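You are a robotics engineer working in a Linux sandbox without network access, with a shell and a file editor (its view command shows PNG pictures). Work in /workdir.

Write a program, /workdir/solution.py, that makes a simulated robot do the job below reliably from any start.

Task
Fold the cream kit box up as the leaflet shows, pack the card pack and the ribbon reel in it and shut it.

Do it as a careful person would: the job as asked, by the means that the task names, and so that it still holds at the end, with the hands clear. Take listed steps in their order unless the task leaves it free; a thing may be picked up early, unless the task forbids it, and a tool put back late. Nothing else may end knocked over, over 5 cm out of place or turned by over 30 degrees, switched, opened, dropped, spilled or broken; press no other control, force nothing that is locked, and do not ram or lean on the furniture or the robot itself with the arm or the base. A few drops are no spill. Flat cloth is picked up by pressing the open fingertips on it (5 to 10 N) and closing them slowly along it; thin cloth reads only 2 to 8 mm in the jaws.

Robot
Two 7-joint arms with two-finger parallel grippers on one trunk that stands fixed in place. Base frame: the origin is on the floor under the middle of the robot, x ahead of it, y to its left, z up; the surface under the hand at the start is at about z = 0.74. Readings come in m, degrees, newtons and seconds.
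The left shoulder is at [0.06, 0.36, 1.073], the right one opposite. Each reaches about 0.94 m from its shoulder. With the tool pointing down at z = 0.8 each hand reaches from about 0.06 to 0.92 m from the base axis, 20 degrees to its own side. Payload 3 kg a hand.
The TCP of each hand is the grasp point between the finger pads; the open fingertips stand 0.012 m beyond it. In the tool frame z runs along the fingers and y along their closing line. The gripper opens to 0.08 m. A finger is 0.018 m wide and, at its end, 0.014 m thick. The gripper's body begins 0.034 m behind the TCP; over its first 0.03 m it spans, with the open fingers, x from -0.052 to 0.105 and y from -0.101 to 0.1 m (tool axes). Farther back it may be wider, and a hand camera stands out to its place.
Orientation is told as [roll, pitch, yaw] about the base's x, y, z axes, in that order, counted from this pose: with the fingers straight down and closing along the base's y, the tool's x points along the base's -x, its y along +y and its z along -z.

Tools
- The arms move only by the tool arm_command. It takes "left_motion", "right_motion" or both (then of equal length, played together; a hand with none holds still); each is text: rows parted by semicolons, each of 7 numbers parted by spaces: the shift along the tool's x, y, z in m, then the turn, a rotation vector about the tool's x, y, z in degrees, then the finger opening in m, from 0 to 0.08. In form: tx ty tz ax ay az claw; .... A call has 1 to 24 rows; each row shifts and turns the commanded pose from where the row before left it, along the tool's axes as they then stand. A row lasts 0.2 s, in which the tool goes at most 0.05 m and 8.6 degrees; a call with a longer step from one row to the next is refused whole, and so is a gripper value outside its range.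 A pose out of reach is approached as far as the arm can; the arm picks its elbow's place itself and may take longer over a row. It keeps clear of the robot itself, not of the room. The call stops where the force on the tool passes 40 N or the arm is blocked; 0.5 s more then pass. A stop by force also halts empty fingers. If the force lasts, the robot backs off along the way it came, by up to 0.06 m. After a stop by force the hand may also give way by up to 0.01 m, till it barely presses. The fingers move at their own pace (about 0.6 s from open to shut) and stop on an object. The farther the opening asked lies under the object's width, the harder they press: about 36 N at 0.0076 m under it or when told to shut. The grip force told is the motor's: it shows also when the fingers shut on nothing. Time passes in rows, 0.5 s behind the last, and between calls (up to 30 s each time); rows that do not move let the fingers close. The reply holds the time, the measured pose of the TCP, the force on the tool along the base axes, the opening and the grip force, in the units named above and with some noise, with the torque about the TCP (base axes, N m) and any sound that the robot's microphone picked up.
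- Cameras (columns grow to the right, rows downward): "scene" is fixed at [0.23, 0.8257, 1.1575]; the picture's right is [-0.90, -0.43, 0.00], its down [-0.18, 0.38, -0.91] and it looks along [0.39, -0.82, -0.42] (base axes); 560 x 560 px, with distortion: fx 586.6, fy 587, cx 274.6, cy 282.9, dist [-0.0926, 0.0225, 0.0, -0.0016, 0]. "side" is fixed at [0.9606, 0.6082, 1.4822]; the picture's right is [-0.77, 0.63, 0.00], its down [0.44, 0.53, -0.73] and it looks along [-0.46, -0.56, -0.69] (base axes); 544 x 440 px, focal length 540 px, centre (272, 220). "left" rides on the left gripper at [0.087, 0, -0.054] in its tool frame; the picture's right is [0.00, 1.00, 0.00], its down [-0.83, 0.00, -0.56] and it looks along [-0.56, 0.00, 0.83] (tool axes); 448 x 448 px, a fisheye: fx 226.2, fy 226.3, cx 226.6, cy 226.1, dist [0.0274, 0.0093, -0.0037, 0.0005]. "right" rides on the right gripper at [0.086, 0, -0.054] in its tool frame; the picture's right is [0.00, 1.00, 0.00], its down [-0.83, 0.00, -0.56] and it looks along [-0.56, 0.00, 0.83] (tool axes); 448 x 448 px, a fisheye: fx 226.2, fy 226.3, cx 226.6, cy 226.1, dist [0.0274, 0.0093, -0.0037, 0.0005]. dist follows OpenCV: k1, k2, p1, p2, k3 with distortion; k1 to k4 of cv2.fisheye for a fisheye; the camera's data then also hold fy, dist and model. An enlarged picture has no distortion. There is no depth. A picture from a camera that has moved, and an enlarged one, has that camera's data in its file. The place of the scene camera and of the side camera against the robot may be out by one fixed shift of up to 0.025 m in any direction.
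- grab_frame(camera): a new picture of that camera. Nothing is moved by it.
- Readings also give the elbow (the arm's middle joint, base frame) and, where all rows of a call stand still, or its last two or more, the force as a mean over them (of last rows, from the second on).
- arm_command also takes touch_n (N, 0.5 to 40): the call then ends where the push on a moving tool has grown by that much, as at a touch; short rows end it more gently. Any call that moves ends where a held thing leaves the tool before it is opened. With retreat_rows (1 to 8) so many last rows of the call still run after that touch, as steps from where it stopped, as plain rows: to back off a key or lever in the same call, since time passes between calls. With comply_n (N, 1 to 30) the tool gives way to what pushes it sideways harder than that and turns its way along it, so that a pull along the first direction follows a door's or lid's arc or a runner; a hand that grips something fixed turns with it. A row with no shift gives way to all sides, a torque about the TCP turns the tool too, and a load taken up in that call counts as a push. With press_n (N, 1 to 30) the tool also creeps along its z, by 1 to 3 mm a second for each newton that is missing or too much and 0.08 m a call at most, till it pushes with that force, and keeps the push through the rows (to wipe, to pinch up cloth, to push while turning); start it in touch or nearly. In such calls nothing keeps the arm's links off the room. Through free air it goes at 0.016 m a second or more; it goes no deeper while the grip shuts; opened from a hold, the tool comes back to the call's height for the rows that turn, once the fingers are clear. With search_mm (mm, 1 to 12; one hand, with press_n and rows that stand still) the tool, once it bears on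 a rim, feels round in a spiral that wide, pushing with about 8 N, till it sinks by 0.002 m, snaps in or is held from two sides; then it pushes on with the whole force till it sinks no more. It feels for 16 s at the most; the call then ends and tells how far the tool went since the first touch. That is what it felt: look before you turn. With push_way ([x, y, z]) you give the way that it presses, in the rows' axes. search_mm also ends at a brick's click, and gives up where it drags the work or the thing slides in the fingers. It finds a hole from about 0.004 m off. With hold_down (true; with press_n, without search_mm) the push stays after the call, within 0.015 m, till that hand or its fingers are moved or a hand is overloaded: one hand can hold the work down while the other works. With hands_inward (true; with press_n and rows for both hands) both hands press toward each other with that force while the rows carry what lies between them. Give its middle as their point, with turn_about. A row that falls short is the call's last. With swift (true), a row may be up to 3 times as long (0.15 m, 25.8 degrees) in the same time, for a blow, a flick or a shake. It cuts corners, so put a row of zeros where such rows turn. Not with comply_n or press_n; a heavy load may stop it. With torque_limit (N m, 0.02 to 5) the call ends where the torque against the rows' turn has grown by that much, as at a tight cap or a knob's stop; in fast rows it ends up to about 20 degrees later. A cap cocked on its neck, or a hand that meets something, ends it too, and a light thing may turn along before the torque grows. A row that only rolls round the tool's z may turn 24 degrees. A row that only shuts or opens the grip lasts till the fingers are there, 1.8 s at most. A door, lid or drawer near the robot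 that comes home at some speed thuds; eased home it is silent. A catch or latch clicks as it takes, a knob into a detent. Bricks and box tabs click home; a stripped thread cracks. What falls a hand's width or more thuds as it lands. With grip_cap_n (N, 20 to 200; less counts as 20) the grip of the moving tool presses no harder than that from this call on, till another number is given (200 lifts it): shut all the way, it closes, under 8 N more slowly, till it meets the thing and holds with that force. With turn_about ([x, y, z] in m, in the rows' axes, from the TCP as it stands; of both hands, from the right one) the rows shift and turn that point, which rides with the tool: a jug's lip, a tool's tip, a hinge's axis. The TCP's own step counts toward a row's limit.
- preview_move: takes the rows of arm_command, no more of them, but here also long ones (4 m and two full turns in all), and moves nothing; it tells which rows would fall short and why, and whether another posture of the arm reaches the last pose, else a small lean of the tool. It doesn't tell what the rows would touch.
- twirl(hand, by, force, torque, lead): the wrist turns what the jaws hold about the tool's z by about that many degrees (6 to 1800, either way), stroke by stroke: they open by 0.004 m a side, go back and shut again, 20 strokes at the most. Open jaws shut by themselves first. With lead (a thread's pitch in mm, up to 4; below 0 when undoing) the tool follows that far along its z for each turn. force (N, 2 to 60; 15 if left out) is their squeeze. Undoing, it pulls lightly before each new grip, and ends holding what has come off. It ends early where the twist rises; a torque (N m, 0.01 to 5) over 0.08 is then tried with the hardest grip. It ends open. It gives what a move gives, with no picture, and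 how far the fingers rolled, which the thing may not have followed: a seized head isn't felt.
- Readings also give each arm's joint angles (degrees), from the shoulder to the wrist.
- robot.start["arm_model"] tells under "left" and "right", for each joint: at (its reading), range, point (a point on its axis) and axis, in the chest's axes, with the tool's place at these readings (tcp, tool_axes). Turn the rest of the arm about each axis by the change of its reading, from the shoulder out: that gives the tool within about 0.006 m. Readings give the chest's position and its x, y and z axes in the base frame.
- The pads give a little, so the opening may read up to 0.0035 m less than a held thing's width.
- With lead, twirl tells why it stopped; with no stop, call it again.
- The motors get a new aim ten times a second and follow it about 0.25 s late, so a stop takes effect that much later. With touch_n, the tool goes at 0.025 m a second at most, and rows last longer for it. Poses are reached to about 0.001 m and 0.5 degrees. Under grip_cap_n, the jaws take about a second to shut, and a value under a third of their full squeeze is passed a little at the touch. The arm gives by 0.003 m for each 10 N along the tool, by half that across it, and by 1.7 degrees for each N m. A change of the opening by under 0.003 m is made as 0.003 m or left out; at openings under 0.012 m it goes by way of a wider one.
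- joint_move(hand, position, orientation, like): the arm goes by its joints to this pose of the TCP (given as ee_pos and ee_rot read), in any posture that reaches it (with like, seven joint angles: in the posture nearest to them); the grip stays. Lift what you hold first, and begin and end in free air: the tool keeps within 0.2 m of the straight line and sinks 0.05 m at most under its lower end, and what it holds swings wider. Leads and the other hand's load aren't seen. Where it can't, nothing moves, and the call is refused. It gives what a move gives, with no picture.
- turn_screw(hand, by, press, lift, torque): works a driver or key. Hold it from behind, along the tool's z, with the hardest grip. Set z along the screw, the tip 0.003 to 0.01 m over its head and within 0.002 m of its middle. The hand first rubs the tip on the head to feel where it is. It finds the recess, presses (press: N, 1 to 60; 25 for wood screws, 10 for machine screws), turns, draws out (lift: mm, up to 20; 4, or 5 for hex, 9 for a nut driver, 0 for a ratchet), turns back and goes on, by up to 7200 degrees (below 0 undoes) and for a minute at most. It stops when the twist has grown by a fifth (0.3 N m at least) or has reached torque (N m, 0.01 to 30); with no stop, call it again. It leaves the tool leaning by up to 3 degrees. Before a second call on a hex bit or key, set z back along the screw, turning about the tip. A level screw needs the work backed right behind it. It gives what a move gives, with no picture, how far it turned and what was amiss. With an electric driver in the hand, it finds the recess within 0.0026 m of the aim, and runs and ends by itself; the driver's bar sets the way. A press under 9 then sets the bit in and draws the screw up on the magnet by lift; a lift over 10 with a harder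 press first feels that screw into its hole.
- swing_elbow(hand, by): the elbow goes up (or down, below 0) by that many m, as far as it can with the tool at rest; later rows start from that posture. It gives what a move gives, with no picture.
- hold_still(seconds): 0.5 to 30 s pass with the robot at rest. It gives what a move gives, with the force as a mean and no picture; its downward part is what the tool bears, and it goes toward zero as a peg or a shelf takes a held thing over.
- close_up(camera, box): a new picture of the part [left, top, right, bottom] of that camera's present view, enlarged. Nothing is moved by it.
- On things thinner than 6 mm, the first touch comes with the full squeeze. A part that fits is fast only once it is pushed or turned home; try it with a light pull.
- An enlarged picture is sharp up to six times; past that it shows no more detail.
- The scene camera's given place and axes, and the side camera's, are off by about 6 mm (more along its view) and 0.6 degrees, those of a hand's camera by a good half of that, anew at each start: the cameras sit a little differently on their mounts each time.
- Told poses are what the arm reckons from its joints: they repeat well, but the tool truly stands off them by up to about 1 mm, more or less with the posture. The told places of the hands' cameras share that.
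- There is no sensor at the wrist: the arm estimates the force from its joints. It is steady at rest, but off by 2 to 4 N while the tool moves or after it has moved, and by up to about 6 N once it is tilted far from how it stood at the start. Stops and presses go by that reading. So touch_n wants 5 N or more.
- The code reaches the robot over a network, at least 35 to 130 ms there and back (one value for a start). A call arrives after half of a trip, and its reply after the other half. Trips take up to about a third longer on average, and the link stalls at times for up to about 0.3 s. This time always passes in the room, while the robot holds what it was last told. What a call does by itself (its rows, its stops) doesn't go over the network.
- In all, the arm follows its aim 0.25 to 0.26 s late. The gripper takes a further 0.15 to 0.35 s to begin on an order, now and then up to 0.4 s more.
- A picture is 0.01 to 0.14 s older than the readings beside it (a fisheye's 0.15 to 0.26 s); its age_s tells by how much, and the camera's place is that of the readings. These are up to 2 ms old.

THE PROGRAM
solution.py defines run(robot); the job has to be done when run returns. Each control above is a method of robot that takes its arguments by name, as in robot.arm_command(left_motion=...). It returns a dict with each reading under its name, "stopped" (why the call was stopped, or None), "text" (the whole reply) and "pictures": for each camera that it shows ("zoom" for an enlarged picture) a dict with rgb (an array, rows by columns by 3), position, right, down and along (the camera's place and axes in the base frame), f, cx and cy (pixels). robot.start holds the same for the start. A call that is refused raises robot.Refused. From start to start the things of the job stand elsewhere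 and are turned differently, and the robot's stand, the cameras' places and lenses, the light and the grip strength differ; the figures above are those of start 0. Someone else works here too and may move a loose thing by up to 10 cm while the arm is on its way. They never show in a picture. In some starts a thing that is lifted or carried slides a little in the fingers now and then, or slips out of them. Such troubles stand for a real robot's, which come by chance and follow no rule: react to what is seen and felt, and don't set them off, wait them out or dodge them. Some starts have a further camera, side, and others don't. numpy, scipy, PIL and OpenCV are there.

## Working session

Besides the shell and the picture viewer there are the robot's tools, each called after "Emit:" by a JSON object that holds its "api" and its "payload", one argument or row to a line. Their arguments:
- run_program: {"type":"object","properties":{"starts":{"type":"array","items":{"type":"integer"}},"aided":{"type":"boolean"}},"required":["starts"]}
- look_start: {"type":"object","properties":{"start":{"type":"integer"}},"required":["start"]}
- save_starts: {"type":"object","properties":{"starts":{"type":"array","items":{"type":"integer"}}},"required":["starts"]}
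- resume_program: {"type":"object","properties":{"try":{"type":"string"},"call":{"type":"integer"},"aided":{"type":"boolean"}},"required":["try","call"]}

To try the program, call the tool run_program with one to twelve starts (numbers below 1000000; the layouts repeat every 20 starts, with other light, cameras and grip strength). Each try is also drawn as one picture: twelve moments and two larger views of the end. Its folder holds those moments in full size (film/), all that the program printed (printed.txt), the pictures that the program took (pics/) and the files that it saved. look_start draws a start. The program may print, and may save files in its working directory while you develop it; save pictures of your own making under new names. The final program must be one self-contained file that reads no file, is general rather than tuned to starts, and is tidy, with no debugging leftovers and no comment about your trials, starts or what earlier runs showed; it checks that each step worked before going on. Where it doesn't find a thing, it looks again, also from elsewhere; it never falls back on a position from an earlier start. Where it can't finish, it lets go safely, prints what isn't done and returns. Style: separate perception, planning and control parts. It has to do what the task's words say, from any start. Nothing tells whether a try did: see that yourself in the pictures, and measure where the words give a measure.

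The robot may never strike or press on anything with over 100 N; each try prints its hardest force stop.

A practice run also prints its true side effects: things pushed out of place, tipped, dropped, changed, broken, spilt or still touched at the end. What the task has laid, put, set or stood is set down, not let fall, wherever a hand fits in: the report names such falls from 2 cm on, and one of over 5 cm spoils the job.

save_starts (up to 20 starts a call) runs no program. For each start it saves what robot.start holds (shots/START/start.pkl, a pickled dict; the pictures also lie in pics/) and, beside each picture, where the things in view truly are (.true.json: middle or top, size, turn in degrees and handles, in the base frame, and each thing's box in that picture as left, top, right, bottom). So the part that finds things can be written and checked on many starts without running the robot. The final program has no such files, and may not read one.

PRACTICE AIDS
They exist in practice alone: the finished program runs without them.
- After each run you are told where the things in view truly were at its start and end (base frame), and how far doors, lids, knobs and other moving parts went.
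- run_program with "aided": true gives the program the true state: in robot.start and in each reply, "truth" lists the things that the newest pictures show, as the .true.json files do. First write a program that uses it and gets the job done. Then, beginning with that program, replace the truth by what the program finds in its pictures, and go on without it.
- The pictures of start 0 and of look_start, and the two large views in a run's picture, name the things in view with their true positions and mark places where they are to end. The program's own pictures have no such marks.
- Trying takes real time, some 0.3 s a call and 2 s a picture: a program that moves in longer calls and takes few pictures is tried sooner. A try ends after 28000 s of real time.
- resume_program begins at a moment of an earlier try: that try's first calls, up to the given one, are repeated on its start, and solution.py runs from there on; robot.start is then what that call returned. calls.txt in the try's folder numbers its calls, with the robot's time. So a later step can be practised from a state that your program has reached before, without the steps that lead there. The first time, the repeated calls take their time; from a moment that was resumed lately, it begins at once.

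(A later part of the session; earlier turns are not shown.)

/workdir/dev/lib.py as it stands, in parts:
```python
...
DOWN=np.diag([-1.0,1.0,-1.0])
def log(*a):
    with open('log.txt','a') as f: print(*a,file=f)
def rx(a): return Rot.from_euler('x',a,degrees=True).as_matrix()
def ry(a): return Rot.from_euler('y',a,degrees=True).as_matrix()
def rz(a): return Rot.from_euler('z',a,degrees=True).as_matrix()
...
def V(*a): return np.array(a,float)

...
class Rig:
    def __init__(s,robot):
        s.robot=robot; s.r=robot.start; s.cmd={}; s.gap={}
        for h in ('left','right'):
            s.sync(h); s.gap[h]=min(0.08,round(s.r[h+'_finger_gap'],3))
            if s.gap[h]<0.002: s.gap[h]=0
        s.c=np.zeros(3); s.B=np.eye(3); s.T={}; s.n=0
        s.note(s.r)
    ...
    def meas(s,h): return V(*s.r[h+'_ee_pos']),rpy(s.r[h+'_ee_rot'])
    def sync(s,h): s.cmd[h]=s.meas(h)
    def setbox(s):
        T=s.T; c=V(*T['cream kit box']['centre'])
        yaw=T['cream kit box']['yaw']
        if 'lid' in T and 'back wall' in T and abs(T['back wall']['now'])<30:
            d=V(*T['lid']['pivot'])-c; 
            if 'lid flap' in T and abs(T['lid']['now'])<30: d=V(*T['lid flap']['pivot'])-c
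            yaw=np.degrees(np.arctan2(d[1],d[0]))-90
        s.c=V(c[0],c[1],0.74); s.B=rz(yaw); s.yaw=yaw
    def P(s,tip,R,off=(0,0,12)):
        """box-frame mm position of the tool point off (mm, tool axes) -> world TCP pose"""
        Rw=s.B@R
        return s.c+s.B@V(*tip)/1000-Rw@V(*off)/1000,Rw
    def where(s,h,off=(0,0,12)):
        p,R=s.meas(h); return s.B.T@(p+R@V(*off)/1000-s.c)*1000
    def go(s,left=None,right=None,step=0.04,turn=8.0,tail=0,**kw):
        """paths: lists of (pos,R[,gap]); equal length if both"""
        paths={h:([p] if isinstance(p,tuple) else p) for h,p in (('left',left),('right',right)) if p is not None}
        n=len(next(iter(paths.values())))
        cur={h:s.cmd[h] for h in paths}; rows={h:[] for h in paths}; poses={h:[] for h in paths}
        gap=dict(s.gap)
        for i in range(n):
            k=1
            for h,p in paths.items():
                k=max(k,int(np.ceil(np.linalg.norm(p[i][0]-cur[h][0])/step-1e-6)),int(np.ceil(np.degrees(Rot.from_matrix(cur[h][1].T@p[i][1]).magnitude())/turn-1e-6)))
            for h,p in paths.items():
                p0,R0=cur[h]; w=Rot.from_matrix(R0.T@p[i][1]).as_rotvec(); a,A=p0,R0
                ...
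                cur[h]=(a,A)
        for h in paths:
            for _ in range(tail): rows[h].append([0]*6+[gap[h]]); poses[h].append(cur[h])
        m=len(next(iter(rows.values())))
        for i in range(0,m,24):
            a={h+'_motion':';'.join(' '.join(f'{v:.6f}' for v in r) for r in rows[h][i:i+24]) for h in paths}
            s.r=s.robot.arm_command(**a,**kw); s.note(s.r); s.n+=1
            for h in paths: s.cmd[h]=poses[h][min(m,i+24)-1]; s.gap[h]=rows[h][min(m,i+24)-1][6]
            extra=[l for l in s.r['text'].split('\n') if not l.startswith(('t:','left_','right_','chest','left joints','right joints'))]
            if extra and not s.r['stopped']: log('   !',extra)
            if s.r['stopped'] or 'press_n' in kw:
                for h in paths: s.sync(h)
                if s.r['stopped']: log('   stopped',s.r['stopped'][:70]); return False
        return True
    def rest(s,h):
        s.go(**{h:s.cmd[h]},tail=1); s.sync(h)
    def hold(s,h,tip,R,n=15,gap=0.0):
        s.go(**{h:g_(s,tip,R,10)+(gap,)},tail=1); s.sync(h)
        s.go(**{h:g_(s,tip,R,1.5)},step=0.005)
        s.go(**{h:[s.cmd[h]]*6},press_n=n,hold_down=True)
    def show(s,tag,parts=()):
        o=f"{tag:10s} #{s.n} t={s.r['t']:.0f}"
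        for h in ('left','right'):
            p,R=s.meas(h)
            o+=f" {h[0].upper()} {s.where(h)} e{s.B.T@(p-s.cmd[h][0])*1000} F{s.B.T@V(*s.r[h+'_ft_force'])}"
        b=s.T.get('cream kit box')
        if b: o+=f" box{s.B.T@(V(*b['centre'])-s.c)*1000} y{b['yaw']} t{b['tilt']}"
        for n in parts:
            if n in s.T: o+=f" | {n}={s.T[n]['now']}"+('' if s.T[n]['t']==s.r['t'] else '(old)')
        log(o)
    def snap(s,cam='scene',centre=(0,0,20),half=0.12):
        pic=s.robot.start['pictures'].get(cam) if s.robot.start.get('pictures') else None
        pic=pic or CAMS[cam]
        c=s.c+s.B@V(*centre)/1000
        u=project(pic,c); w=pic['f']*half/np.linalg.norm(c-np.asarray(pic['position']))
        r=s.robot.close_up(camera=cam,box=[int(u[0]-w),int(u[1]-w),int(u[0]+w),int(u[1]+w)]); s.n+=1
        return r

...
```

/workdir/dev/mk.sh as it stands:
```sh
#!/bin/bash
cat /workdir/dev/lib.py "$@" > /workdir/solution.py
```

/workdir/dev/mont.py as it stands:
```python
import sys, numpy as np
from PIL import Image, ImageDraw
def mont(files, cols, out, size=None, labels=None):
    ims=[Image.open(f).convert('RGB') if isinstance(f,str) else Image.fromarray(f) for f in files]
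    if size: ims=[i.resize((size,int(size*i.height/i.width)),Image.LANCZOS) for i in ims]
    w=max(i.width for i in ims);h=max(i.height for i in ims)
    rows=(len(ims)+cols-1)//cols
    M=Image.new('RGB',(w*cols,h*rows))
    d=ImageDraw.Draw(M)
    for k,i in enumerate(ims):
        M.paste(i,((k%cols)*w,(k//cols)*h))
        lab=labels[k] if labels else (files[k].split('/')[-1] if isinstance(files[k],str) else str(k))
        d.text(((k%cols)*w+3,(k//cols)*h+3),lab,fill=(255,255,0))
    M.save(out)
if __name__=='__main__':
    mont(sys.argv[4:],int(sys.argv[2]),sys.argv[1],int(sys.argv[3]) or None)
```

Emit:
{"api": "run_program", "payload": {
  "starts": [16],
  "aided": true
}}

```text
start 16: the program ran to its end; ended at 69 s after 41 calls; force stops 0; side effects: kitbox is still touched; picture: runs/004_start16/film.png
truly, at the start (base frame, m): cream kit box middle [0.537, 0.017, 0.741], turned 4.0 degrees; card pack middle [0.539, -0.259, 0.756], turned -85.0 degrees; cream kit box inside top [0.536, 0.019, 0.743], turned 4.0 degrees; ribbon reel middle [0.669, -0.255, 0.756], turned -88.0 degrees; cream kit box right back ear middle [0.643, 0.117, 0.741], turned to 0.0 degrees (shut 90.0, open 0.0); cream kit box right lid wing middle [0.625, 0.208, 0.741], turned to 0.0 degrees (shut 90.0, open 0.0); cream kit box right side middle [0.649, 0.025, 0.741], turned to -0.0 degrees (shut 90.0, open 0.0); cream kit box back wall middle [0.53, 0.11, 0.741], turned to -0.0 degrees (shut 90.0, open 0.0); cream kit box lid middle [0.524, 0.198, 0.741], turned to -0.0 degrees (shut 90.0, open 0.0); leaflet middle [0.888, -0.013, 0.873], turned -93.0 degrees; cream kit box right front ear middle [0.656, -0.067, 0.741], turned to -0.0 degrees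 (shut 90.0, open 0.0); cream kit box lid flap middle [0.519, 0.281, 0.741], turned to 0.0 degrees (shut 90.0, open 0.0); goods board middle [0.609, -0.257, 0.744], turned -88.0 degrees; cream kit box left back ear middle [0.417, 0.102, 0.741], turned to 0.0 degrees (shut 90.0, open 0.0); cream kit box front wall middle [0.543, -0.076, 0.741], turned to -0.0 degrees (shut 90.0, open 0.0); cream kit box left lid wing middle [0.423, 0.194, 0.741], turned to 0.0 degrees (shut 90.0, open 0.0)
truly, at the end (base frame, m): cream kit box middle [0.539, 0.016, 0.741], turned 4.0 degrees; card pack middle [0.539, -0.259, 0.756], turned -85.0 degrees; cream kit box inside top [0.538, 0.018, 0.743], turned 4.0 degrees; ribbon reel middle [0.669, -0.255, 0.756], turned -88.0 degrees; cream kit box back wall middle [0.532, 0.109, 0.741], turned to 0.1 degrees (shut 90.0, open 0.0); cream kit box right side middle [0.652, 0.024, 0.742], turned to 0.1 degrees (shut 90.0, open 0.0); cream kit box right back ear middle [0.645, 0.116, 0.742], turned to 0.1 degrees (shut 90.0, open 0.0); cream kit box lid middle [0.526, 0.197, 0.742], turned to -0.1 degrees (shut 90.0, open 0.0); cream kit box front wall middle [0.545, -0.077, 0.742], turned to -0.0 degrees (shut 90.0, open 0.0); cream kit box left side middle [0.426, 0.009, 0.742], turned to 1.4 degrees (shut 90.0, open 0.0); cream kit box left back ear middle [0.42, 0.101, 0.742], turned to 0.1 degrees (shut 90.0, open 0.0); cream kit box right lid wing middle [0.627, 0.207, 0.742], turned to -0.0 degrees (shut 90.0, open 0.0); cream kit box left front ear middle [0.432, -0.084, 0.742], turned to -0.0 degrees (shut 90.0, open 0.0); cream kit box right front ear middle [0.658, -0.068, 0.742], turned to -0.0 degrees (shut 90.0, open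 0.0); cream kit box wall top middle [0.547, -0.106, 0.742], turned to -0.0 degrees (shut 90.0, open 0.0); cream kit box left lid wing middle [0.425, 0.193, 0.742], turned to -0.0 degrees (shut 90.0, open 0.0)
truly, parts that move: cream kit box right back ear turns from 90 (shut) to 0 (open) degrees: 0 at the start, 0 to 0.1 on the way, 0.1 at the end; cream kit box right lid wing turns from 90 (shut) to 0 (open) degrees: 0 at the start, 0 to 0 on the way, -0 at the end; cream kit box right side turns from 90 (shut) to 0 (open) degrees: -0 at the start, -0 to 0.1 on the way, 0.1 at the end; cream kit box back wall turns from 90 (shut) to 0 (open) degrees: -0 at the start, -0 to 0.1 on the way, 0.1 at the end; cream kit box lid turns from 90 (shut) to 0 (open) degrees: -0 at the start, -0.1 to -0 on the way, -0.1 at the end; cream kit box right front ear turns from 90 (shut) to 0 (open) degrees: -0 at the start, -0 to -0 on the way, -0 at the end; cream kit box lid flap turns from 90 (shut) to 0 (open) degrees: 0 at the start, 0 to 0 on the way, 0 at the end; cream kit box left back ear turns from 90 (shut) to 0 (open) degrees: 0 at the start, 0 to 0.1 on the way, 0.1 at the end
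```

```bash
cd /workdir; d=$(ls -d runs/* | tail -1); cat $d/log.txt; python3 dev/mont.py dev/m.png 4 450 $d/pics/*_zoom.png
```

```text
hold       #4 t=9 L [30.5 44.6  2.8] e[0. 0. 0.] F[-8.1  4.  19.2] R [-169.8 -100.4  150.8] e[ 0.3 -0.4  0.8] F[ 0.1 -0.6  0.3] box[0. 0. 1.] y4.0 t0
down       #6 t=12 L [30.8 44.5  2.8] e[ 0.2 -0.1  0. ] F[-6.   4.1 18.9] R [-155.6  -20.2    0.1] e[ 0.4 -0.2 -0.2] F[-0.8 -0.2  0.8] box[0. 0. 1.] y4.0 t0 | left side=0.0
in-2       #7 t=13 L [30.8 44.5  2.8] e[ 0.2 -0.1  0. ] F[-6.7  4.7 21. ] R [-150.3  -20.5    0.3] e[ 0.2 -0.6  0. ] F[-2.1 -0.5 -0.4] box[0. 0. 1.] y4.0 t0 | left side=0.0
in0        #8 t=14 L [30.8 44.5  2.8] e[ 0.2 -0.1  0. ] F[-6.7  4.6 20.9] R [-148.1  -20.4    0.7] e[ 0.4 -0.5  0.4] F[-0.5 -2.  -0.4] box[0. 0. 1.] y4.0 t0 | left side=0.0
in1        #9 t=16 L [30.9 44.5  2.8] e[ 0.3 -0.1  0. ] F[-6.3  4.4 20.7] R [-147.7  -19.9    0.3] e[-0.3  0.   0. ] F[-2.4 -1.8 -0.2] box[0. 0. 1.] y4.0 t0 | left side=0.0
in2        #10 t=17 L [31.2 44.   3. ] e[ 0.7 -0.5  0.2] F[-5.4  3.9 20.5] R [-147.1  -20.2    0.3] e[-0.6 -0.2  0. ] F[-4.6 -2.5  1. ] box[ 1.  -0.1  1. ] y4.0 t0 | left side=0.0
th3        #12 t=18 L [31.3 44.   3. ] e[ 0.8 -0.6  0.2] F[-5.3  3.9 20.3] R [-147.   -20.3    1.2] e[-0.5 -0.3 -0.1] F[-3.6 -2.7  0.1] box[ 1.  -0.1  1. ] y4.0 t0 | left side=1.0 | back wall=0.1
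th6        #13 t=19 L [31.3 44.   3. ] e[ 0.8 -0.6  0.2] F[-5.1  3.8 20.3] R [-147.   -19.9    3.2] e[-0.7  0.1 -0.4] F[-4.6 -0.2 -0.4] box[ 1.  -0.1  1. ] y4.0 t0 | left side=1.6 | back wall=0.1
th10       #14 t=20 L [31.3 44.   3. ] e[ 0.8 -0.6  0.2] F[-5.1  3.8 20.5] R [-145.4  -20.     6.6] e[ 0.5 -0.1 -0.1] F[ 1.2 -0.5 -1.6] box[ 1.  -0.1  1. ] y4.0 t0 | left side=1.4 | back wall=0.1
th15       #16 t=22 L [31.3 44.   3. ] e[ 0.8 -0.6  0.2] F[-5.1  3.8 20.5] R [-144.8  -20.3   10.7] e[ 0.2 -0.4  0.2] F[-0.3 -1.1 -0.9] box[ 1.  -0.1  1. ] y4.0 t0 | left side=1.4 | back wall=0.1
th20       #17 t=23 L [31.4 43.9  3. ] e[ 0.9 -0.7  0.2] F[-5.1  3.7 20.4] R [-143.1  -19.6   13.8] e[ 0.7  0.3 -0.4] F[ 0.2  0.2 -1.5] box[ 1.  -0.1  1. ] y4.0 t0 | left side=1.4 | back wall=0.1
th30       #18 t=24 L [31.4 43.9  3. ] e[ 0.9 -0.7  0.2] F[-5.1  3.7 20.4] R [-140.   -19.8   21.7] e[0.1 0.2 0.5] F[-2.3 -0.3 -0.4] box[ 1.  -0.1  1. ] y4.0 t0 | left side=1.4 | back wall=0.1
th45       #20 t=26 L [31.4 43.9  3. ] e[ 0.9 -0.7  0.2] F[-5.   3.6 20.6] R [-131.5  -20.4   30.2] e[ 0.5 -0.5  0. ] F[-0.3 -0.5  0.7] box[ 1.  -0.1  1. ] y4.0 t0 | left side=1.4 | back wall=0.1
   ! ['right hand out of reach, approached as far as the arm can: row 3 (row 3: the arm would meet the other arm; short by 0.003 m and 0.0 degrees)']
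th60       #21 t=27 L [31.4 43.9  3. ] e[ 0.9 -0.7  0.2] F[-5.   3.6 20.4] R [-128.9  -20.5   32.1] e[-7.7 -0.6 -4.5] F[-0.4 -0.1 -0.2] box[ 1.  -0.1  1. ] y4.0 t0 | left side=1.4 | back wall=0.1
rel60      #22 t=29 L [31.4 43.9  3. ] e[ 0.9 -0.7  0.2] F[-4.8  3.4 20.3] R [-167.3  -21.    65.1] e[-7.3 -1.1 -4.9] F[-0.4  0.4  0. ] box[ 1.  -0.1  1. ] y4.0 t0 | left side=1.4
rel60+3s   #23 t=33 L [31.5 43.8  3. ] e[ 0.9 -0.8  0.2] F[-4.7  3.3 20.3] R [-167.3  -21.    65.1] e[0. 0. 0.] F[-0.4  0.4  0.1] box[ 1.  -0.1  1. ] y4.0 t0 | left side=1.4
   ! ['right hand out of reach, approached as far as the arm can: row 9 (row 9: the arm would meet the other arm; short by 0.008 m and 0.0 degrees)']
x-97       #24 t=36 L [31.5 43.8  3. ] e[ 1.  -0.7  0.2] F[-5.2  2.8 20. ] R [-131.   -19.4   22.2] e[-34.    0.6 -17.8] F[-0.4 -0.5  0.6] box[ 1.  -0.1  1. ] y4.0 t0 | left side=1.4
rel        #25 t=37 L [31.6 43.8  3. ] e[ 1.1 -0.7  0.2] F[-5.   2.8 20.1] R [-193.9  -19.3   52.9] e[-33.9   0.7 -17.1] F[-0.3 -0.2 -0.4] box[ 1.  -0.1  1. ] y4.0 t0 | left side=1.4
rel+3s     #26 t=42 L [31.6 43.8  3. ] e[ 1.1 -0.7  0.2] F[-4.8  2.7 19.9] R [-193.9  -19.4   52.9] e[0. 0. 0.] F[-0.2 -0.2 -0.4] box[ 1.  -0.1  1. ] y4.0 t0 | left side=1.4
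   ! ['right hand out of reach, approached as far as the arm can: row 9 (row 9: the arm would meet the other arm; short by 0.009 m and 0.0 degrees)']
x-80       #27 t=44 L [31.7 43.7  3. ] e[ 1.1 -0.8  0.2] F[-4.8  2.8 20.3] R [-129.9  -20.3   21.8] e[-49.9  -0.2 -18.2] F[-0.4 -1.3  0.3] box[ 0.9 -1.1  1. ] y4.0 t0 | left side=1.4
rel        #28 t=46 L [31.7 43.7  3. ] e[ 1.1 -0.8  0.2] F[-4.7  2.5 19.9] R [-209.8  -20.4   51.5] e[-49.8  -0.3 -18.5] F[0.9 0.3 1.3] box[ 0.9 -1.1  1. ] y4.0 t0 | left side=1.4
rel+3s     #29 t=51 L [31.9 44.   2.9] e[ 1.4 -0.5  0.1] F[-4.3  2.4 19.8] R [-209.8  -20.5   51.4] e[0. 0. 0.] F[0.9 0.4 1.2] box[ 1.9 -1.1  1. ] y4.0 t0 | left side=1.4
   ! ['right hand out of reach, approached as far as the arm can: row 10 (row 10: the arm would meet the other arm; short by 0.009 m and 0.0 degrees)']
x-65       #30 t=53 L [31.9 44.   2.9] e[ 1.4 -0.5  0.1] F[-4.4  2.3 19.7] R [-131.2  -19.6   21.8] e[-66.2   0.3 -18.2] F[-2.4  0.2 -0.5] box[ 1.9 -1.1  1. ] y4.0 t0 | left side=1.4
rel        #31 t=55 L [31.9 44.   2.9] e[ 1.4 -0.5  0.1] F[-2.5  2.6 18.7] R [-226.3  -20.3   52.2] e[-66.3  -0.3 -17.8] F[-1.  -1.2  0.6] box[ 1.9 -1.1  1. ] y4.0 t0 | left side=1.4
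rel+3s     #32 t=60 L [31.9 44.   2.9] e[ 1.4 -0.5  0.1] F[-2.8  2.8 19.5] R [-226.2  -20.3   52.3] e[0. 0. 0.] F[-0.8 -1.1  0.6] box[ 1.9 -1.1  1. ] y4.0 t0 | left side=1.4
   ! ['right hand out of reach, approached as far as the arm can: row 12 (row 12: the arm would meet the other arm; short by 0.009 m and 0.0 degrees)']
x-50       #33 t=63 L [32.  43.9  2.9] e[ 1.5 -0.6  0.1] F[-2.9  2.7 19.4] R [-129.6  -19.8   22. ] e[-79.6   0.2 -18. ] F[ 1.2 -0.4  1.5] box[ 1.9 -1.1  1. ] y4.0 t0 | left side=1.4
rel        #34 t=65 L [32.  43.9  2.9] e[ 1.5 -0.6  0.1] F[-2.7  2.8 19.3] R [-239.3  -20.1   52.2] e[-79.3  -0.1 -17.8] F[ 1.2 -0.8 -0.4] box[ 1.9 -1.1  1. ] y4.0 t0 | left side=1.4
rel+3s     #35 t=69 L [32.  43.9  2.9] e[ 1.5 -0.6  0.1] F[-2.8  2.6 19.3] R [-239.2  -20.1   52.2] e[0. 0. 0.] F[ 1.2 -0.9 -0.4] box[ 1.9 -1.1  1. ] y4.0 t0 | left side=1.4
```

View /workdir/dev/m.png

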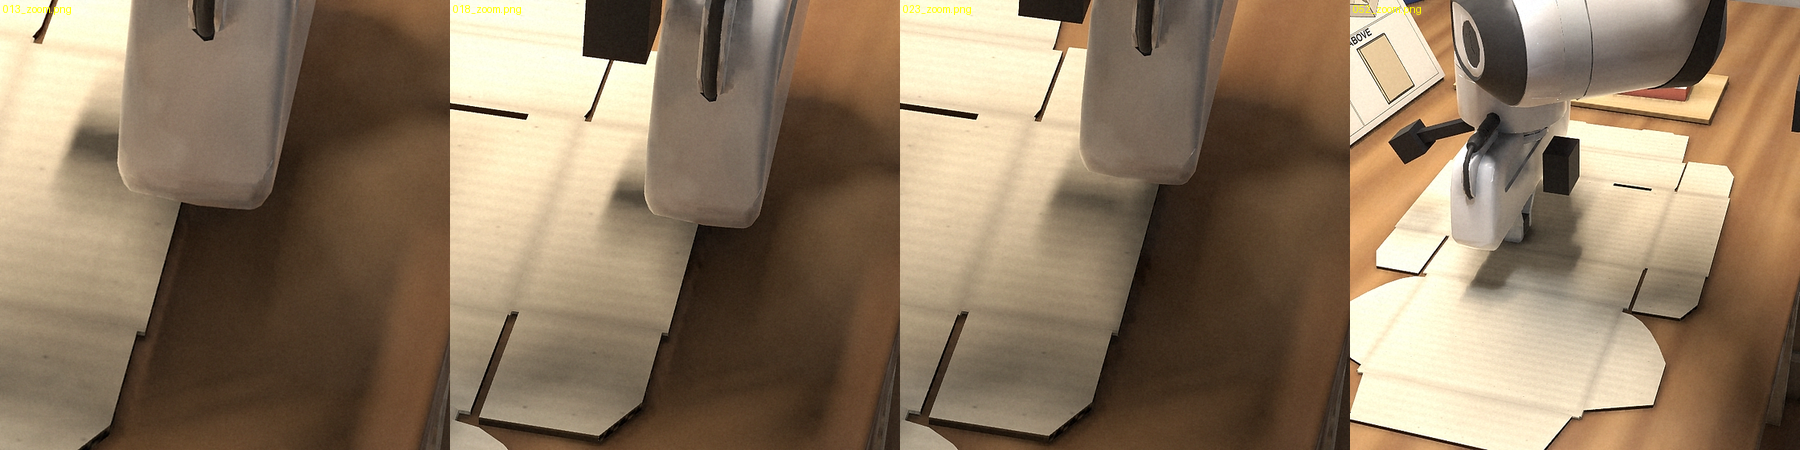

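```bash
cd /workdir; python3 - <<'E'
s=open('dev/lib.py').read()
s=s.replace("if extra and not s.r['stopped']: log('   !',extra)","if extra and not s.r['stopped']: log('   !',' / '.join(extra)[-130:])")
s=s.replace("def show(s,tag,parts=()):","def show(s,tag,parts=(),hands=None):")
s=s.replace("""        for h in ('left','right'):
            p,R=s.meas(h)
""","""        for h in hands or s.last:
            p,R=s.meas(h)
""")
s=s.replace("n=len(next(iter(paths.values())))","n=len(next(iter(paths.values()))); s.last=list(paths)")
s=s.replace("""o+=f" box{s.B.T@(V(*b['centre'])-s.c)*1000} y{b['yaw']} t{b['tilt']}\"""","""o+=" box%s y%d t%d"%(np.round(s.B.T@(V(*b['centre'])-s.c)*1000).astype(int),b['yaw'],b['tilt'])""")
s=s.replace("""            if s.r['stopped'] or 'press_n' in kw:""","""            if s.r['stopped'] or 'press_n' in kw or 'out of reach' in s.r['text']:""")
open('dev/lib.py','w').write(s)
E
cat > dev/e3.py <<'E'
def run(robot):
    g=Rig(robot); g.setbox()
    RL=rx(-15)@DOWN
    g.go(left=g.P((0,55,120),RL)+(0.0,),right=g.P((-120,-150,150),DOWN)+(0.08,))
    g.hold('left',(0,55,6.5),RL,28); g.show('hold')
    # pad on the left side's edge
    RR=ry(4)@rz(-90)@DOWN
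    sg=1 if (RR[:,1]@V(-1,0,0))>0 else -1
    off=(0,40*sg,12)
    def pad(x,z): return g.P((x,-45,z),RR,off)
    g.go(right=pad(-146,20),tail=1); g.sync('right')
    g.go(right=pad(-143,0.2),step=0.01,tail=2); g.show('down',['left side'])
    way=list(RR.T@V(1,0,0))
    g.go(right=[g.cmd['right']]*8,press_n=10,push_way=way); g.show('press',['left side'])
    g.snap('scene',(-140,-45,10),0.06)
    for k in range(8):
        p,R=g.cmd['right']
        g.go(right=(p+V(0,0,0.003),R),step=0.001,press_n=10,push_way=way); g.show(f'up{k}',['left side','back wall']); log('      pad',g.where('right',off))
    g.snap('scene',(-120,-45,20),0.08)
    g.go(right=pad(-150,30),step=0.01,tail=1); g.sync('right'); g.show('rel',['left side'])
    for x in (-120,-105,-90,-75,-60,-45):
        g.go(right=[pad(-150,15),pad(-130,15),pad(-120,25),pad(x,38)],step=0.01,tail=2); g.show(f'x{x}',['left side']); log('      pad',g.where('right',off))
        if x==-90: g.snap('scene',(-90,-45,30),0.12)
        g.go(right=pad(-140,38),step=0.01,tail=2); g.show('rel',['left side'])
    robot.hold_still(seconds=20); g.rest('right'); g.show('+20s',['left side'])
    g.snap('scene',(0,0,20),0.2)
E
dev/mk.sh dev/e3.py; cat > dev/last.sh <<'E'
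#!/bin/bash
cd /workdir; d=$(ls -d runs/* | sort -V | tail -1); echo $d; cat $d/log.txt; tail -n 12 $d/printed.txt | cut -c1-300; python3 dev/mont.py dev/m.png ${1:-4} ${2:-450} $d/pics/*_zoom.png
E
chmod +x dev/last.sh
```

```text
(no output)
```

Emit:
{"api": "run_program", "payload": {
  "starts": [16],
  "aided": true
}}

```text
start 16: the program ran to its end; ended at 54 s after 34 calls; force stops 2, the hardest at 40 N; side effects: kitbox is still touched; kitbox back is still touched; picture: runs/005_start16/film.png
truly, at the start (base frame, m): cream kit box middle [0.537, 0.017, 0.741], turned 4.0 degrees; card pack middle [0.539, -0.259, 0.756], turned -85.0 degrees; cream kit box inside top [0.536, 0.019, 0.743], turned 4.0 degrees; ribbon reel middle [0.669, -0.255, 0.756], turned -88.0 degrees; cream kit box right back ear middle [0.643, 0.117, 0.741], turned to 0.0 degrees (shut 90.0, open 0.0); cream kit box right lid wing middle [0.625, 0.208, 0.741], turned to 0.0 degrees (shut 90.0, open 0.0); cream kit box right side middle [0.649, 0.025, 0.741], turned to -0.0 degrees (shut 90.0, open 0.0); cream kit box back wall middle [0.53, 0.11, 0.741], turned to -0.0 degrees (shut 90.0, open 0.0); cream kit box lid middle [0.524, 0.198, 0.741], turned to -0.0 degrees (shut 90.0, open 0.0); leaflet middle [0.888, -0.013, 0.873], turned -93.0 degrees; cream kit box right front ear middle [0.656, -0.067, 0.741], turned to -0.0 degrees (shut 90.0, open 0.0); cream kit box lid flap middle [0.519, 0.281, 0.741], turned to 0.0 degrees (shut 90.0, open 0.0); goods board middle [0.609, -0.257, 0.744], turned -88.0 degrees; cream kit box left back ear middle [0.417, 0.102, 0.741], turned to 0.0 degrees (shut 90.0, open 0.0); cream kit box front wall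 middle [0.543, -0.076, 0.741], turned to -0.0 degrees (shut 90.0, open 0.0); cream kit box left lid wing middle [0.423, 0.194, 0.741], turned to 0.0 degrees (shut 90.0, open 0.0)
truly, at the end (base frame, m): cream kit box middle [0.541, 0.02, 0.741], turned 4.0 degrees; card pack middle [0.539, -0.259, 0.756], turned -85.0 degrees; cream kit box inside top [0.541, 0.022, 0.743], turned 4.0 degrees; ribbon reel middle [0.669, -0.255, 0.756], turned -88.0 degrees; cream kit box back wall middle [0.535, 0.113, 0.741], turned to 0.0 degrees (shut 90.0, open 0.0); cream kit box left front ear middle [0.435, -0.081, 0.742], turned to -0.0 degrees (shut 90.0, open 0.0); cream kit box left side middle [0.429, 0.012, 0.742], turned to 0.1 degrees (shut 90.0, open 0.0); cream kit box right back ear middle [0.647, 0.12, 0.742], turned to 0.1 degrees (shut 90.0, open 0.0); cream kit box front wall middle [0.548, -0.073, 0.742], turned to -0.0 degrees (shut 90.0, open 0.0); cream kit box left back ear middle [0.422, 0.104, 0.742], turned to 0.1 degrees (shut 90.0, open 0.0); cream kit box lid middle [0.528, 0.201, 0.741], turned to -0.0 degrees (shut 90.0, open 0.0); cream kit box right side middle [0.654, 0.028, 0.742], turned to 0.1 degrees (shut 90.0, open 0.0); cream kit box wall top middle [0.55, -0.103, 0.742], turned to -0.0 degrees (shut 90.0, open 0.0); cream kit box inner wall middle [0.553, -0.132, 0.742], turned to -0.0 degrees (shut 90.0, open 0.0); cream kit box right lid wing middle [0.629, 0.211, 0.742], turned to 0.0 degrees (shut 90.0, open 0.0); cream kit box left lid wing middle [0.427, 0.196, 0.742], turned to 0.0 degrees (shut 90.0, open 0.0)
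truly, parts that move: cream kit box right back ear turns from 90 (shut) to 0 (open) degrees: 0 at the start, 0 to 0.1 on the way, 0.1 at the end; cream kit box right lid wing turns from 90 (shut) to 0 (open) degrees: 0 at the start, 0 to 0 on the way, 0 at the end; cream kit box right side turns from 90 (shut) to 0 (open) degrees: -0 at the start, -0 to 0.1 on the way, 0.1 at the end; cream kit box back wall turns from 90 (shut) to 0 (open) degrees: -0 at the start, -0 to 0.1 on the way, 0 at the end; cream kit box lid turns from 90 (shut) to 0 (open) degrees: -0 at the start, -0 to -0 on the way, -0 at the end; cream kit box right front ear turns from 90 (shut) to 0 (open) degrees: -0 at the start, -0 to -0 on the way, -0 at the end; cream kit box lid flap turns from 90 (shut) to 0 (open) degrees: 0 at the start, 0 to 0 on the way, 0 at the end; cream kit box left back ear turns from 90 (shut) to 0 (open) degrees: 0 at the start, 0 to 0.1 on the way, 0.1 at the end
```

```bash
/workdir/dev/last.sh
```

```text
runs/005_start16
hold       #4 t=6 L [ 1.  52.3  3.4] e[0. 0. 0.] F[-10.4  11.3  28.7] box[1 0 1] y4 t0
   stopped stopped in row 12 (right hand): the force on the tool passed its limit
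   stopped stopped in row 4 (right hand): the force on the tool passed its limit 
down       #6 t=10 R [-107.2  -56.5   24.8] e[0. 0. 0.] F[-0.2 -0.6 -0.7] box[4 2 1] y4 t0 | left side=0.1
   ! stops so far: 2, the hardest at 40 N
press      #7 t=12 R [-102.   -55.1   24.5] e[0. 0. 0.] F[-8.8 -2.4  1.6] box[5 4 1] y4 t0 | left side=0.1
   ! stops so far: 2, the hardest at 40 N
up0        #9 t=13 R [-101.9  -55.8   26.4] e[0. 0. 0.] F[-7.8 -1.2 -2.4] box[6 3 1] y4 t0 | left side=0.1 | back wall=0.0
      pad [-141.3  -62.7   28.3]
   ! stops so far: 2, the hardest at 40 N
up1        #10 t=15 R [-101.2  -55.3   28. ] e[0. 0. 0.] F[-9.  -2.5 -4.3] box[6 3 1] y4 t0 | left side=0.1 | back wall=0.0
      pad [-140.6  -62.2   30.1]
   ! stops so far: 2, the hardest at 40 N
up2        #11 t=16 R [-100.5  -55.5   31. ] e[0. 0. 0.] F[-7.8 -4.9 -4.4] box[6 3 1] y4 t0 | left side=0.1 | back wall=0.0
      pad [-139.8  -62.4   33.3]
   ! stops so far: 2, the hardest at 40 N
up3        #12 t=17 R [-99.6 -55.7  34. ] e[0. 0. 0.] F[-9.1 -1.8 -6.5] box[6 3 1] y4 t0 | left side=0.1 | back wall=0.0
      pad [-139.   -62.5   36.3]
   ! stops so far: 2, the hardest at 40 N
up4        #13 t=18 R [-99.6 -55.9  36.6] e[0. 0. 0.] F[-8.6 -4.2 -5.6] box[6 3 1] y4 t0 | left side=0.1 | back wall=0.0
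      pad [-138.9  -62.6   39. ]
   ! stops so far: 2, the hardest at 40 N
up5        #14 t=19 R [-96.3 -55.4  42. ] e[0. 0. 0.] F[-1.8 -5.8  0. ] box[5 3 1] y4 t0 | left side=0.1 | back wall=0.0
      pad [-135.7  -61.9   44. ]
   ! stops so far: 2, the hardest at 40 N
up6        #15 t=20 R [-92.1 -54.5  45.8] e[0. 0. 0.] F[-1.2 -5.2 -2.1] box[5 3 1] y4 t0 | left side=0.1 | back wall=0.0
      pad [-131.6  -60.8   47.8]
   ! stops so far: 2, the hardest at 40 N
up7        #16 t=22 R [-88.2 -54.2  48.8] e[0. 0. 0.] F[-2.8 -6.3 -3.2] box[5 3 1] y4 t0 | left side=0.1 | back wall=0.0
      pad [-127.7  -60.5   50.8]
   !  arm can: row 3 (row 3: the arm would meet the other arm; short by 0.008 m and 2.0 degrees) / stops so far: 2, the hardest at 40 N
rel        #18 t=23 R [-96.6 -49.9  40.3] e[0. 0. 0.] F[ 0.7 -5.   3.7] box[4 3 1] y4 t0 | left side=0.1
   !  arm can: row 1 (row 1: the arm would meet the other arm; short by 0.008 m and 1.0 degrees) / stops so far: 2, the hardest at 40 N
x-120      #19 t=24 R [-96.6 -49.9  40.3] e[0. 0. 0.] F[ 0.8 -4.9  3.6] box[4 3 1] y4 t0 | left side=0.1
      pad [-136.4  -53.3   42.4]
   !  arm can: row 1 (row 1: the arm would meet the other arm; short by 0.008 m and 5.0 degrees) / stops so far: 2, the hardest at 40 N
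rel        #20 t=24 R [-96.6 -49.9  40.3] e[0. 0. 0.] F[ 0.8 -4.9  3.7] box[4 3 1] y4 t0 | left side=0.1
   !  arm can: row 1 (row 1: the arm would meet the other arm; short by 0.008 m and 1.0 degrees) / stops so far: 2, the hardest at 40 N
x-105      #21 t=25 R [-96.6 -49.9  40.3] e[0. 0. 0.] F[ 0.7 -4.9  3.6] box[4 3 1] y4 t0 | left side=0.1
      pad [-136.4  -53.3   42.4]
   !  arm can: row 1 (row 1: the arm would meet the other arm; short by 0.008 m and 5.0 degrees) / stops so far: 2, the hardest at 40 N
rel        #22 t=26 R [-96.6 -49.9  40.3] e[0. 0. 0.] F[ 0.8 -4.9  3.6] box[4 3 1] y4 t0 | left side=0.1
   !  arm can: row 1 (row 1: the arm would meet the other arm; short by 0.008 m and 1.0 degrees) / stops so far: 2, the hardest at 40 N
x-90       #23 t=27 R [-96.6 -49.9  40.2] e[0. 0. 0.] F[ 0.8 -4.9  3.5] box[4 3 1] y4 t0 | left side=0.1
      pad [-136.4  -53.3   42.3]
   !  arm can: row 1 (row 1: the arm would meet the other arm; short by 0.008 m and 5.0 degrees) / stops so far: 2, the hardest at 40 N
rel        #25 t=27 R [-96.6 -49.9  40.2] e[0. 0. 0.] F[ 0.8 -4.9  3.6] box[4 3 1] y4 t0 | left side=0.1
   !  arm can: row 1 (row 1: the arm would meet the other arm; short by 0.008 m and 1.0 degrees) / stops so far: 2, the hardest at 40 N
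x-75       #26 t=28 R [-96.6 -49.9  40.2] e[0. 0. 0.] F[ 0.7 -4.9  3.7] box[4 3 1] y4 t0 | left side=0.1
      pad [-136.4  -53.3   42.3]
   !  arm can: row 1 (row 1: the arm would meet the other arm; short by 0.008 m and 5.0 degrees) / stops so far: 2, the hardest at 40 N
rel        #27 t=29 R [-96.6 -49.9  40.2] e[0. 0. 0.] F[ 0.8 -4.8  3.6] box[4 3 1] y4 t0 | left side=0.1
   !  arm can: row 1 (row 1: the arm would meet the other arm; short by 0.008 m and 1.0 degrees) / stops so far: 2, the hardest at 40 N
x-60       #28 t=30 R [-96.6 -49.9  40.2] e[0. 0. 0.] F[ 0.8 -4.9  3.6] box[4 3 1] y4 t0 | left side=0.1
      pad [-136.4  -53.3   42.4]
   !  arm can: row 1 (row 1: the arm would meet the other arm; short by 0.008 m and 5.0 degrees) / stops so far: 2, the hardest at 40 N
rel        #29 t=30 R [-96.6 -49.9  40.2] e[0. 0. 0.] F[ 0.7 -4.9  3.6] box[4 3 1] y4 t0 | left side=0.1
   !  arm can: row 1 (row 1: the arm would meet the other arm; short by 0.008 m and 1.0 degrees) / stops so far: 2, the hardest at 40 N
x-45       #30 t=31 R [-96.6 -49.9  40.2] e[0. 0. 0.] F[ 0.7 -4.9  3.6] box[4 3 1] y4 t0 | left side=0.1
      pad [-136.4  -53.3   42.4]
   !  arm can: row 1 (row 1: the arm would meet the other arm; short by 0.008 m and 5.0 degrees) / stops so far: 2, the hardest at 40 N
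rel        #31 t=32 R [-96.6 -49.9  40.2] e[0. 0. 0.] F[ 0.6 -4.9  3.7] box[4 3 1] y4 t0 | left side=0.1
   ! stops so far: 2, the hardest at 40 N
+20s       #32 t=54 R [-96.7 -50.   40.2] e[0. 0. 0.] F[ 0.7 -5.   3.3] box[4 3 1] y4 t0 | left side=0.1
```

View /workdir/dev/m.png

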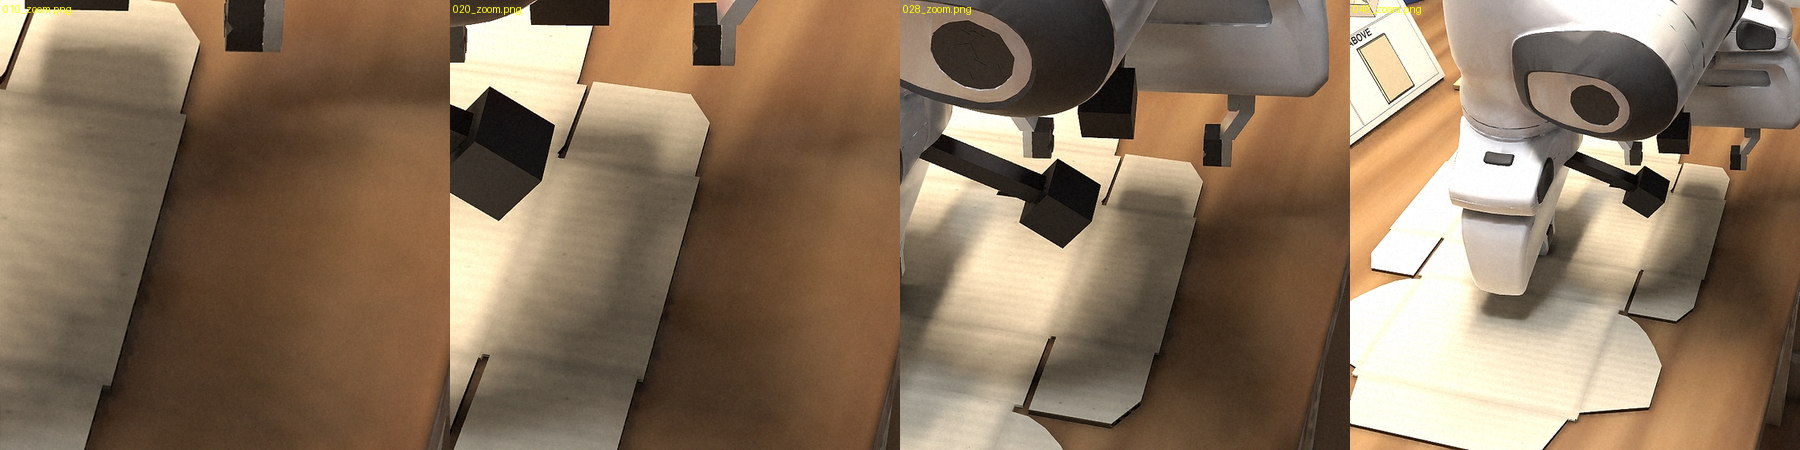

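```bash
cd /workdir; python3 - <<'E'
s=open('dev/lib.py').read()
s=s.replace("'chest','left joints','right joints')","'chest','left joints','right joints','stops so far')")
s=s.replace("""            if s.r['stopped'] or 'press_n' in kw or""","""            if s.r['stopped'] and 'touch_n' not in kw or 'out of reach' in s.r['text']:
                log('ABORT',s.r['stopped'],s.r['left_joint angles'],s.r['right_joint angles']); s.show('abort',hands=['left','right']); s.snap('scene',(0,0,100),0.25); s.snap('side',(0,0,100),0.25); raise SystemExit
            if s.r['stopped'] or 'press_n' in kw or""")
open('dev/lib.py','w').write(s)
E
cat > dev/e3.py <<'E'
def run(robot):
    g=Rig(robot); g.setbox()
    RL=rx(-12)@DOWN
    g.go(left=g.P((75,10,120),RL)+(0.0,),right=g.P((-170,-150,150),DOWN)+(0.0,))
    g.hold('left',(75,10,6),RL,28); g.show('hold')
    for name,RR,off,gap,N in (('side',DOWN,(-9,0,12),0.0,10),('pad',ry(4)@rz(-90)@DOWN,(0,-20,12),0.04,10)):
        def pad(x,z): return g.P((x,-35,z),RR,off)+(gap,)
        if name=='pad':
            g.go(right=g.P((-170,-80,80),DOWN)); g.go(right=g.P((-170,-80,80),RR)+(gap,))
            log(RR@V(*off))
        g.go(right=pad(-146,20),tail=1); g.sync('right')
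        g.go(right=pad(-143,0.0),step=0.01,tail=2); g.show('down',['left side'])
        way=list(RR.T@V(1,0,0))
        g.go(right=[g.cmd['right']]*8,press_n=N,push_way=way); g.show('press',['left side'])
        for k in range(6):
            p,R=g.cmd['right']
            g.go(right=(p+V(0,0,0.003),R),step=0.001,press_n=N,push_way=way); g.show(f'up{k}',['left side','back wall'])
            if g.where('right',off)[0]>-125: break
        g.snap('scene',(-120,-35,20),0.08)
        g.go(right=pad(-150,25),step=0.01,tail=1); g.sync('right'); g.show('rel',['left side'])
        if g.T['left side']['now']>8: break
    RR,off,gap=DOWN,(-9,0,12),0.0
    g.go(right=g.P((-170,-80,80),RR)+(0.0,))
    for x in (-120,-105,-90,-75,-60,-45):
        g.go(right=[pad(-150,1),pad(-133,1),pad(-120,20),pad(x,30)],step=0.01,tail=2); g.show(f'x{x}',['left side'])
        if x==-90: g.snap('scene',(-90,-45,30),0.12)
        g.go(right=pad(-150,30),step=0.01,tail=2); g.show('rel',['left side'])
    robot.hold_still(seconds=20); g.rest('right'); g.show('+20s',['left side'])
    g.snap('scene',(0,0,20),0.2)
E
dev/mk.sh dev/e3.py
```

```text
(no output)
```

Emit:
{"api": "run_program", "payload": {
  "starts": [16],
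  "aided": true
}}

```text
start 16: the program ran to its end; ended at 11 s after 9 calls; force stops 1, the hardest at 40 N; side effects: kitbox is still touched; picture: runs/006_start16/film.png
truly, at the start (base frame, m): cream kit box middle [0.537, 0.017, 0.741], turned 4.0 degrees; card pack middle [0.539, -0.259, 0.756], turned -85.0 degrees; cream kit box inside top [0.536, 0.019, 0.743], turned 4.0 degrees; ribbon reel middle [0.669, -0.255, 0.756], turned -88.0 degrees; cream kit box right back ear middle [0.643, 0.117, 0.741], turned to 0.0 degrees (shut 90.0, open 0.0); cream kit box right lid wing middle [0.625, 0.208, 0.741], turned to 0.0 degrees (shut 90.0, open 0.0); cream kit box right side middle [0.649, 0.025, 0.741], turned to -0.0 degrees (shut 90.0, open 0.0); cream kit box back wall middle [0.53, 0.11, 0.741], turned to -0.0 degrees (shut 90.0, open 0.0); cream kit box lid middle [0.524, 0.198, 0.741], turned to -0.0 degrees (shut 90.0, open 0.0); leaflet middle [0.888, -0.013, 0.873], turned -93.0 degrees; cream kit box right front ear middle [0.656, -0.067, 0.741], turned to -0.0 degrees (shut 90.0, open 0.0); cream kit box lid flap middle [0.519, 0.281, 0.741], turned to 0.0 degrees (shut 90.0, open 0.0); goods board middle [0.609, -0.257, 0.744], turned -88.0 degrees; cream kit box left back ear middle [0.417, 0.102, 0.741], turned to 0.0 degrees (shut 90.0, open 0.0); cream kit box front wall middle [0.543, -0.076, 0.741], turned to -0.0 degrees (shut 90.0, open 0.0); cream kit box left lid wing middle [0.423, 0.194, 0.741], turned to 0.0 degrees (shut 90.0, open 0.0)
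truly, at the end (base frame, m): cream kit box middle [0.539, 0.015, 0.741], turned 4.0 degrees; card pack middle [0.539, -0.259, 0.756], turned -85.0 degrees; cream kit box inside top [0.539, 0.017, 0.743], turned 4.0 degrees; ribbon reel middle [0.669, -0.255, 0.756], turned -88.0 degrees; cream kit box right side middle [0.652, 0.023, 0.742], turned to 0.1 degrees (shut 90.0, open 0.0); cream kit box left side middle [0.426, 0.008, 0.742], turned to -0.0 degrees (shut 90.0, open 0.0); cream kit box left front ear middle [0.433, -0.085, 0.742], turned to -0.0 degrees (shut 90.0, open 0.0); cream kit box right back ear middle [0.646, 0.115, 0.742], turned to 0.1 degrees (shut 90.0, open 0.0); cream kit box right front ear middle [0.658, -0.069, 0.742], turned to -0.0 degrees (shut 90.0, open 0.0); cream kit box back wall middle [0.533, 0.108, 0.742], turned to 0.0 degrees (shut 90.0, open 0.0); cream kit box front wall middle [0.545, -0.078, 0.742], turned to -0.0 degrees (shut 90.0, open 0.0); cream kit box left back ear middle [0.42, 0.1, 0.742], turned to 0.0 degrees (shut 90.0, open 0.0); cream kit box wall top middle [0.548, -0.108, 0.742], turned to -0.0 degrees (shut 90.0, open 0.0); cream kit box right lid wing middle [0.628, 0.206, 0.742], turned to 0.0 degrees (shut 90.0, open 0.0); cream kit box inner wall middle [0.55, -0.137, 0.742], turned to -0.0 degrees (shut 90.0, open 0.0); cream kit box lid middle [0.527, 0.196, 0.742], turned to -0.0 degrees (shut 90.0, open 0.0)
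truly, parts that move: cream kit box right back ear turns from 90 (shut) to 0 (open) degrees: 0 at the start, 0 to 0.1 on the way, 0.1 at the end; cream kit box right lid wing turns from 90 (shut) to 0 (open) degrees: 0 at the start, 0 to 0 on the way, 0 at the end; cream kit box right side turns from 90 (shut) to 0 (open) degrees: -0 at the start, -0 to 0.1 on the way, 0.1 at the end; cream kit box back wall turns from 90 (shut) to 0 (open) degrees: -0 at the start, -0 to 0.1 on the way, 0 at the end; cream kit box lid turns from 90 (shut) to 0 (open) degrees: -0 at the start, -0.1 to -0 on the way, -0 at the end; cream kit box right front ear turns from 90 (shut) to 0 (open) degrees: -0 at the start, -0 to -0 on the way, -0 at the end; cream kit box lid flap turns from 90 (shut) to 0 (open) degrees: 0 at the start, 0 to 0 on the way, 0 at the end; cream kit box left back ear turns from 90 (shut) to 0 (open) degrees: 0 at the start, 0 to 0 on the way, 0 at the end
```

```bash
/workdir/dev/last.sh
```

```text
runs/006_start16
hold       #4 t=6 L [76.3  7.5  3.2] e[0. 0. 0.] F[-8.4  8.5 26.3] box[ 2 -1  1] y4 t0
down       #6 t=10 R [-152.5  -34.9    0.4] e[-0.5  0.   0.4] F[-0.4 -1.9  1.6] box[ 2 -2  1] y4 t0 | left side=-0.0
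ABORT stopped in row 3 (right hand): the force on the tool passed its limit at 40 N (the readings are from after the stop); the commanded pose is now the measured one [20.9, 43.3, 9.2, 108.4, 8.8, 22.4, 23.3] [27.2, 28.4, 13.2, 139.4, -25.4, 14.1, 59.7]
abort      #7 t=10 L [77.   6.6  4.7] e[ 0.7 -0.9  1.5] F[-2.6  1.   4.6] R [-148.7  -34.8    0. ] e[3.3 0.1 0. ] F[-1.3 -1.2  1.4] box[ 2 -2  1] y4 t0
```

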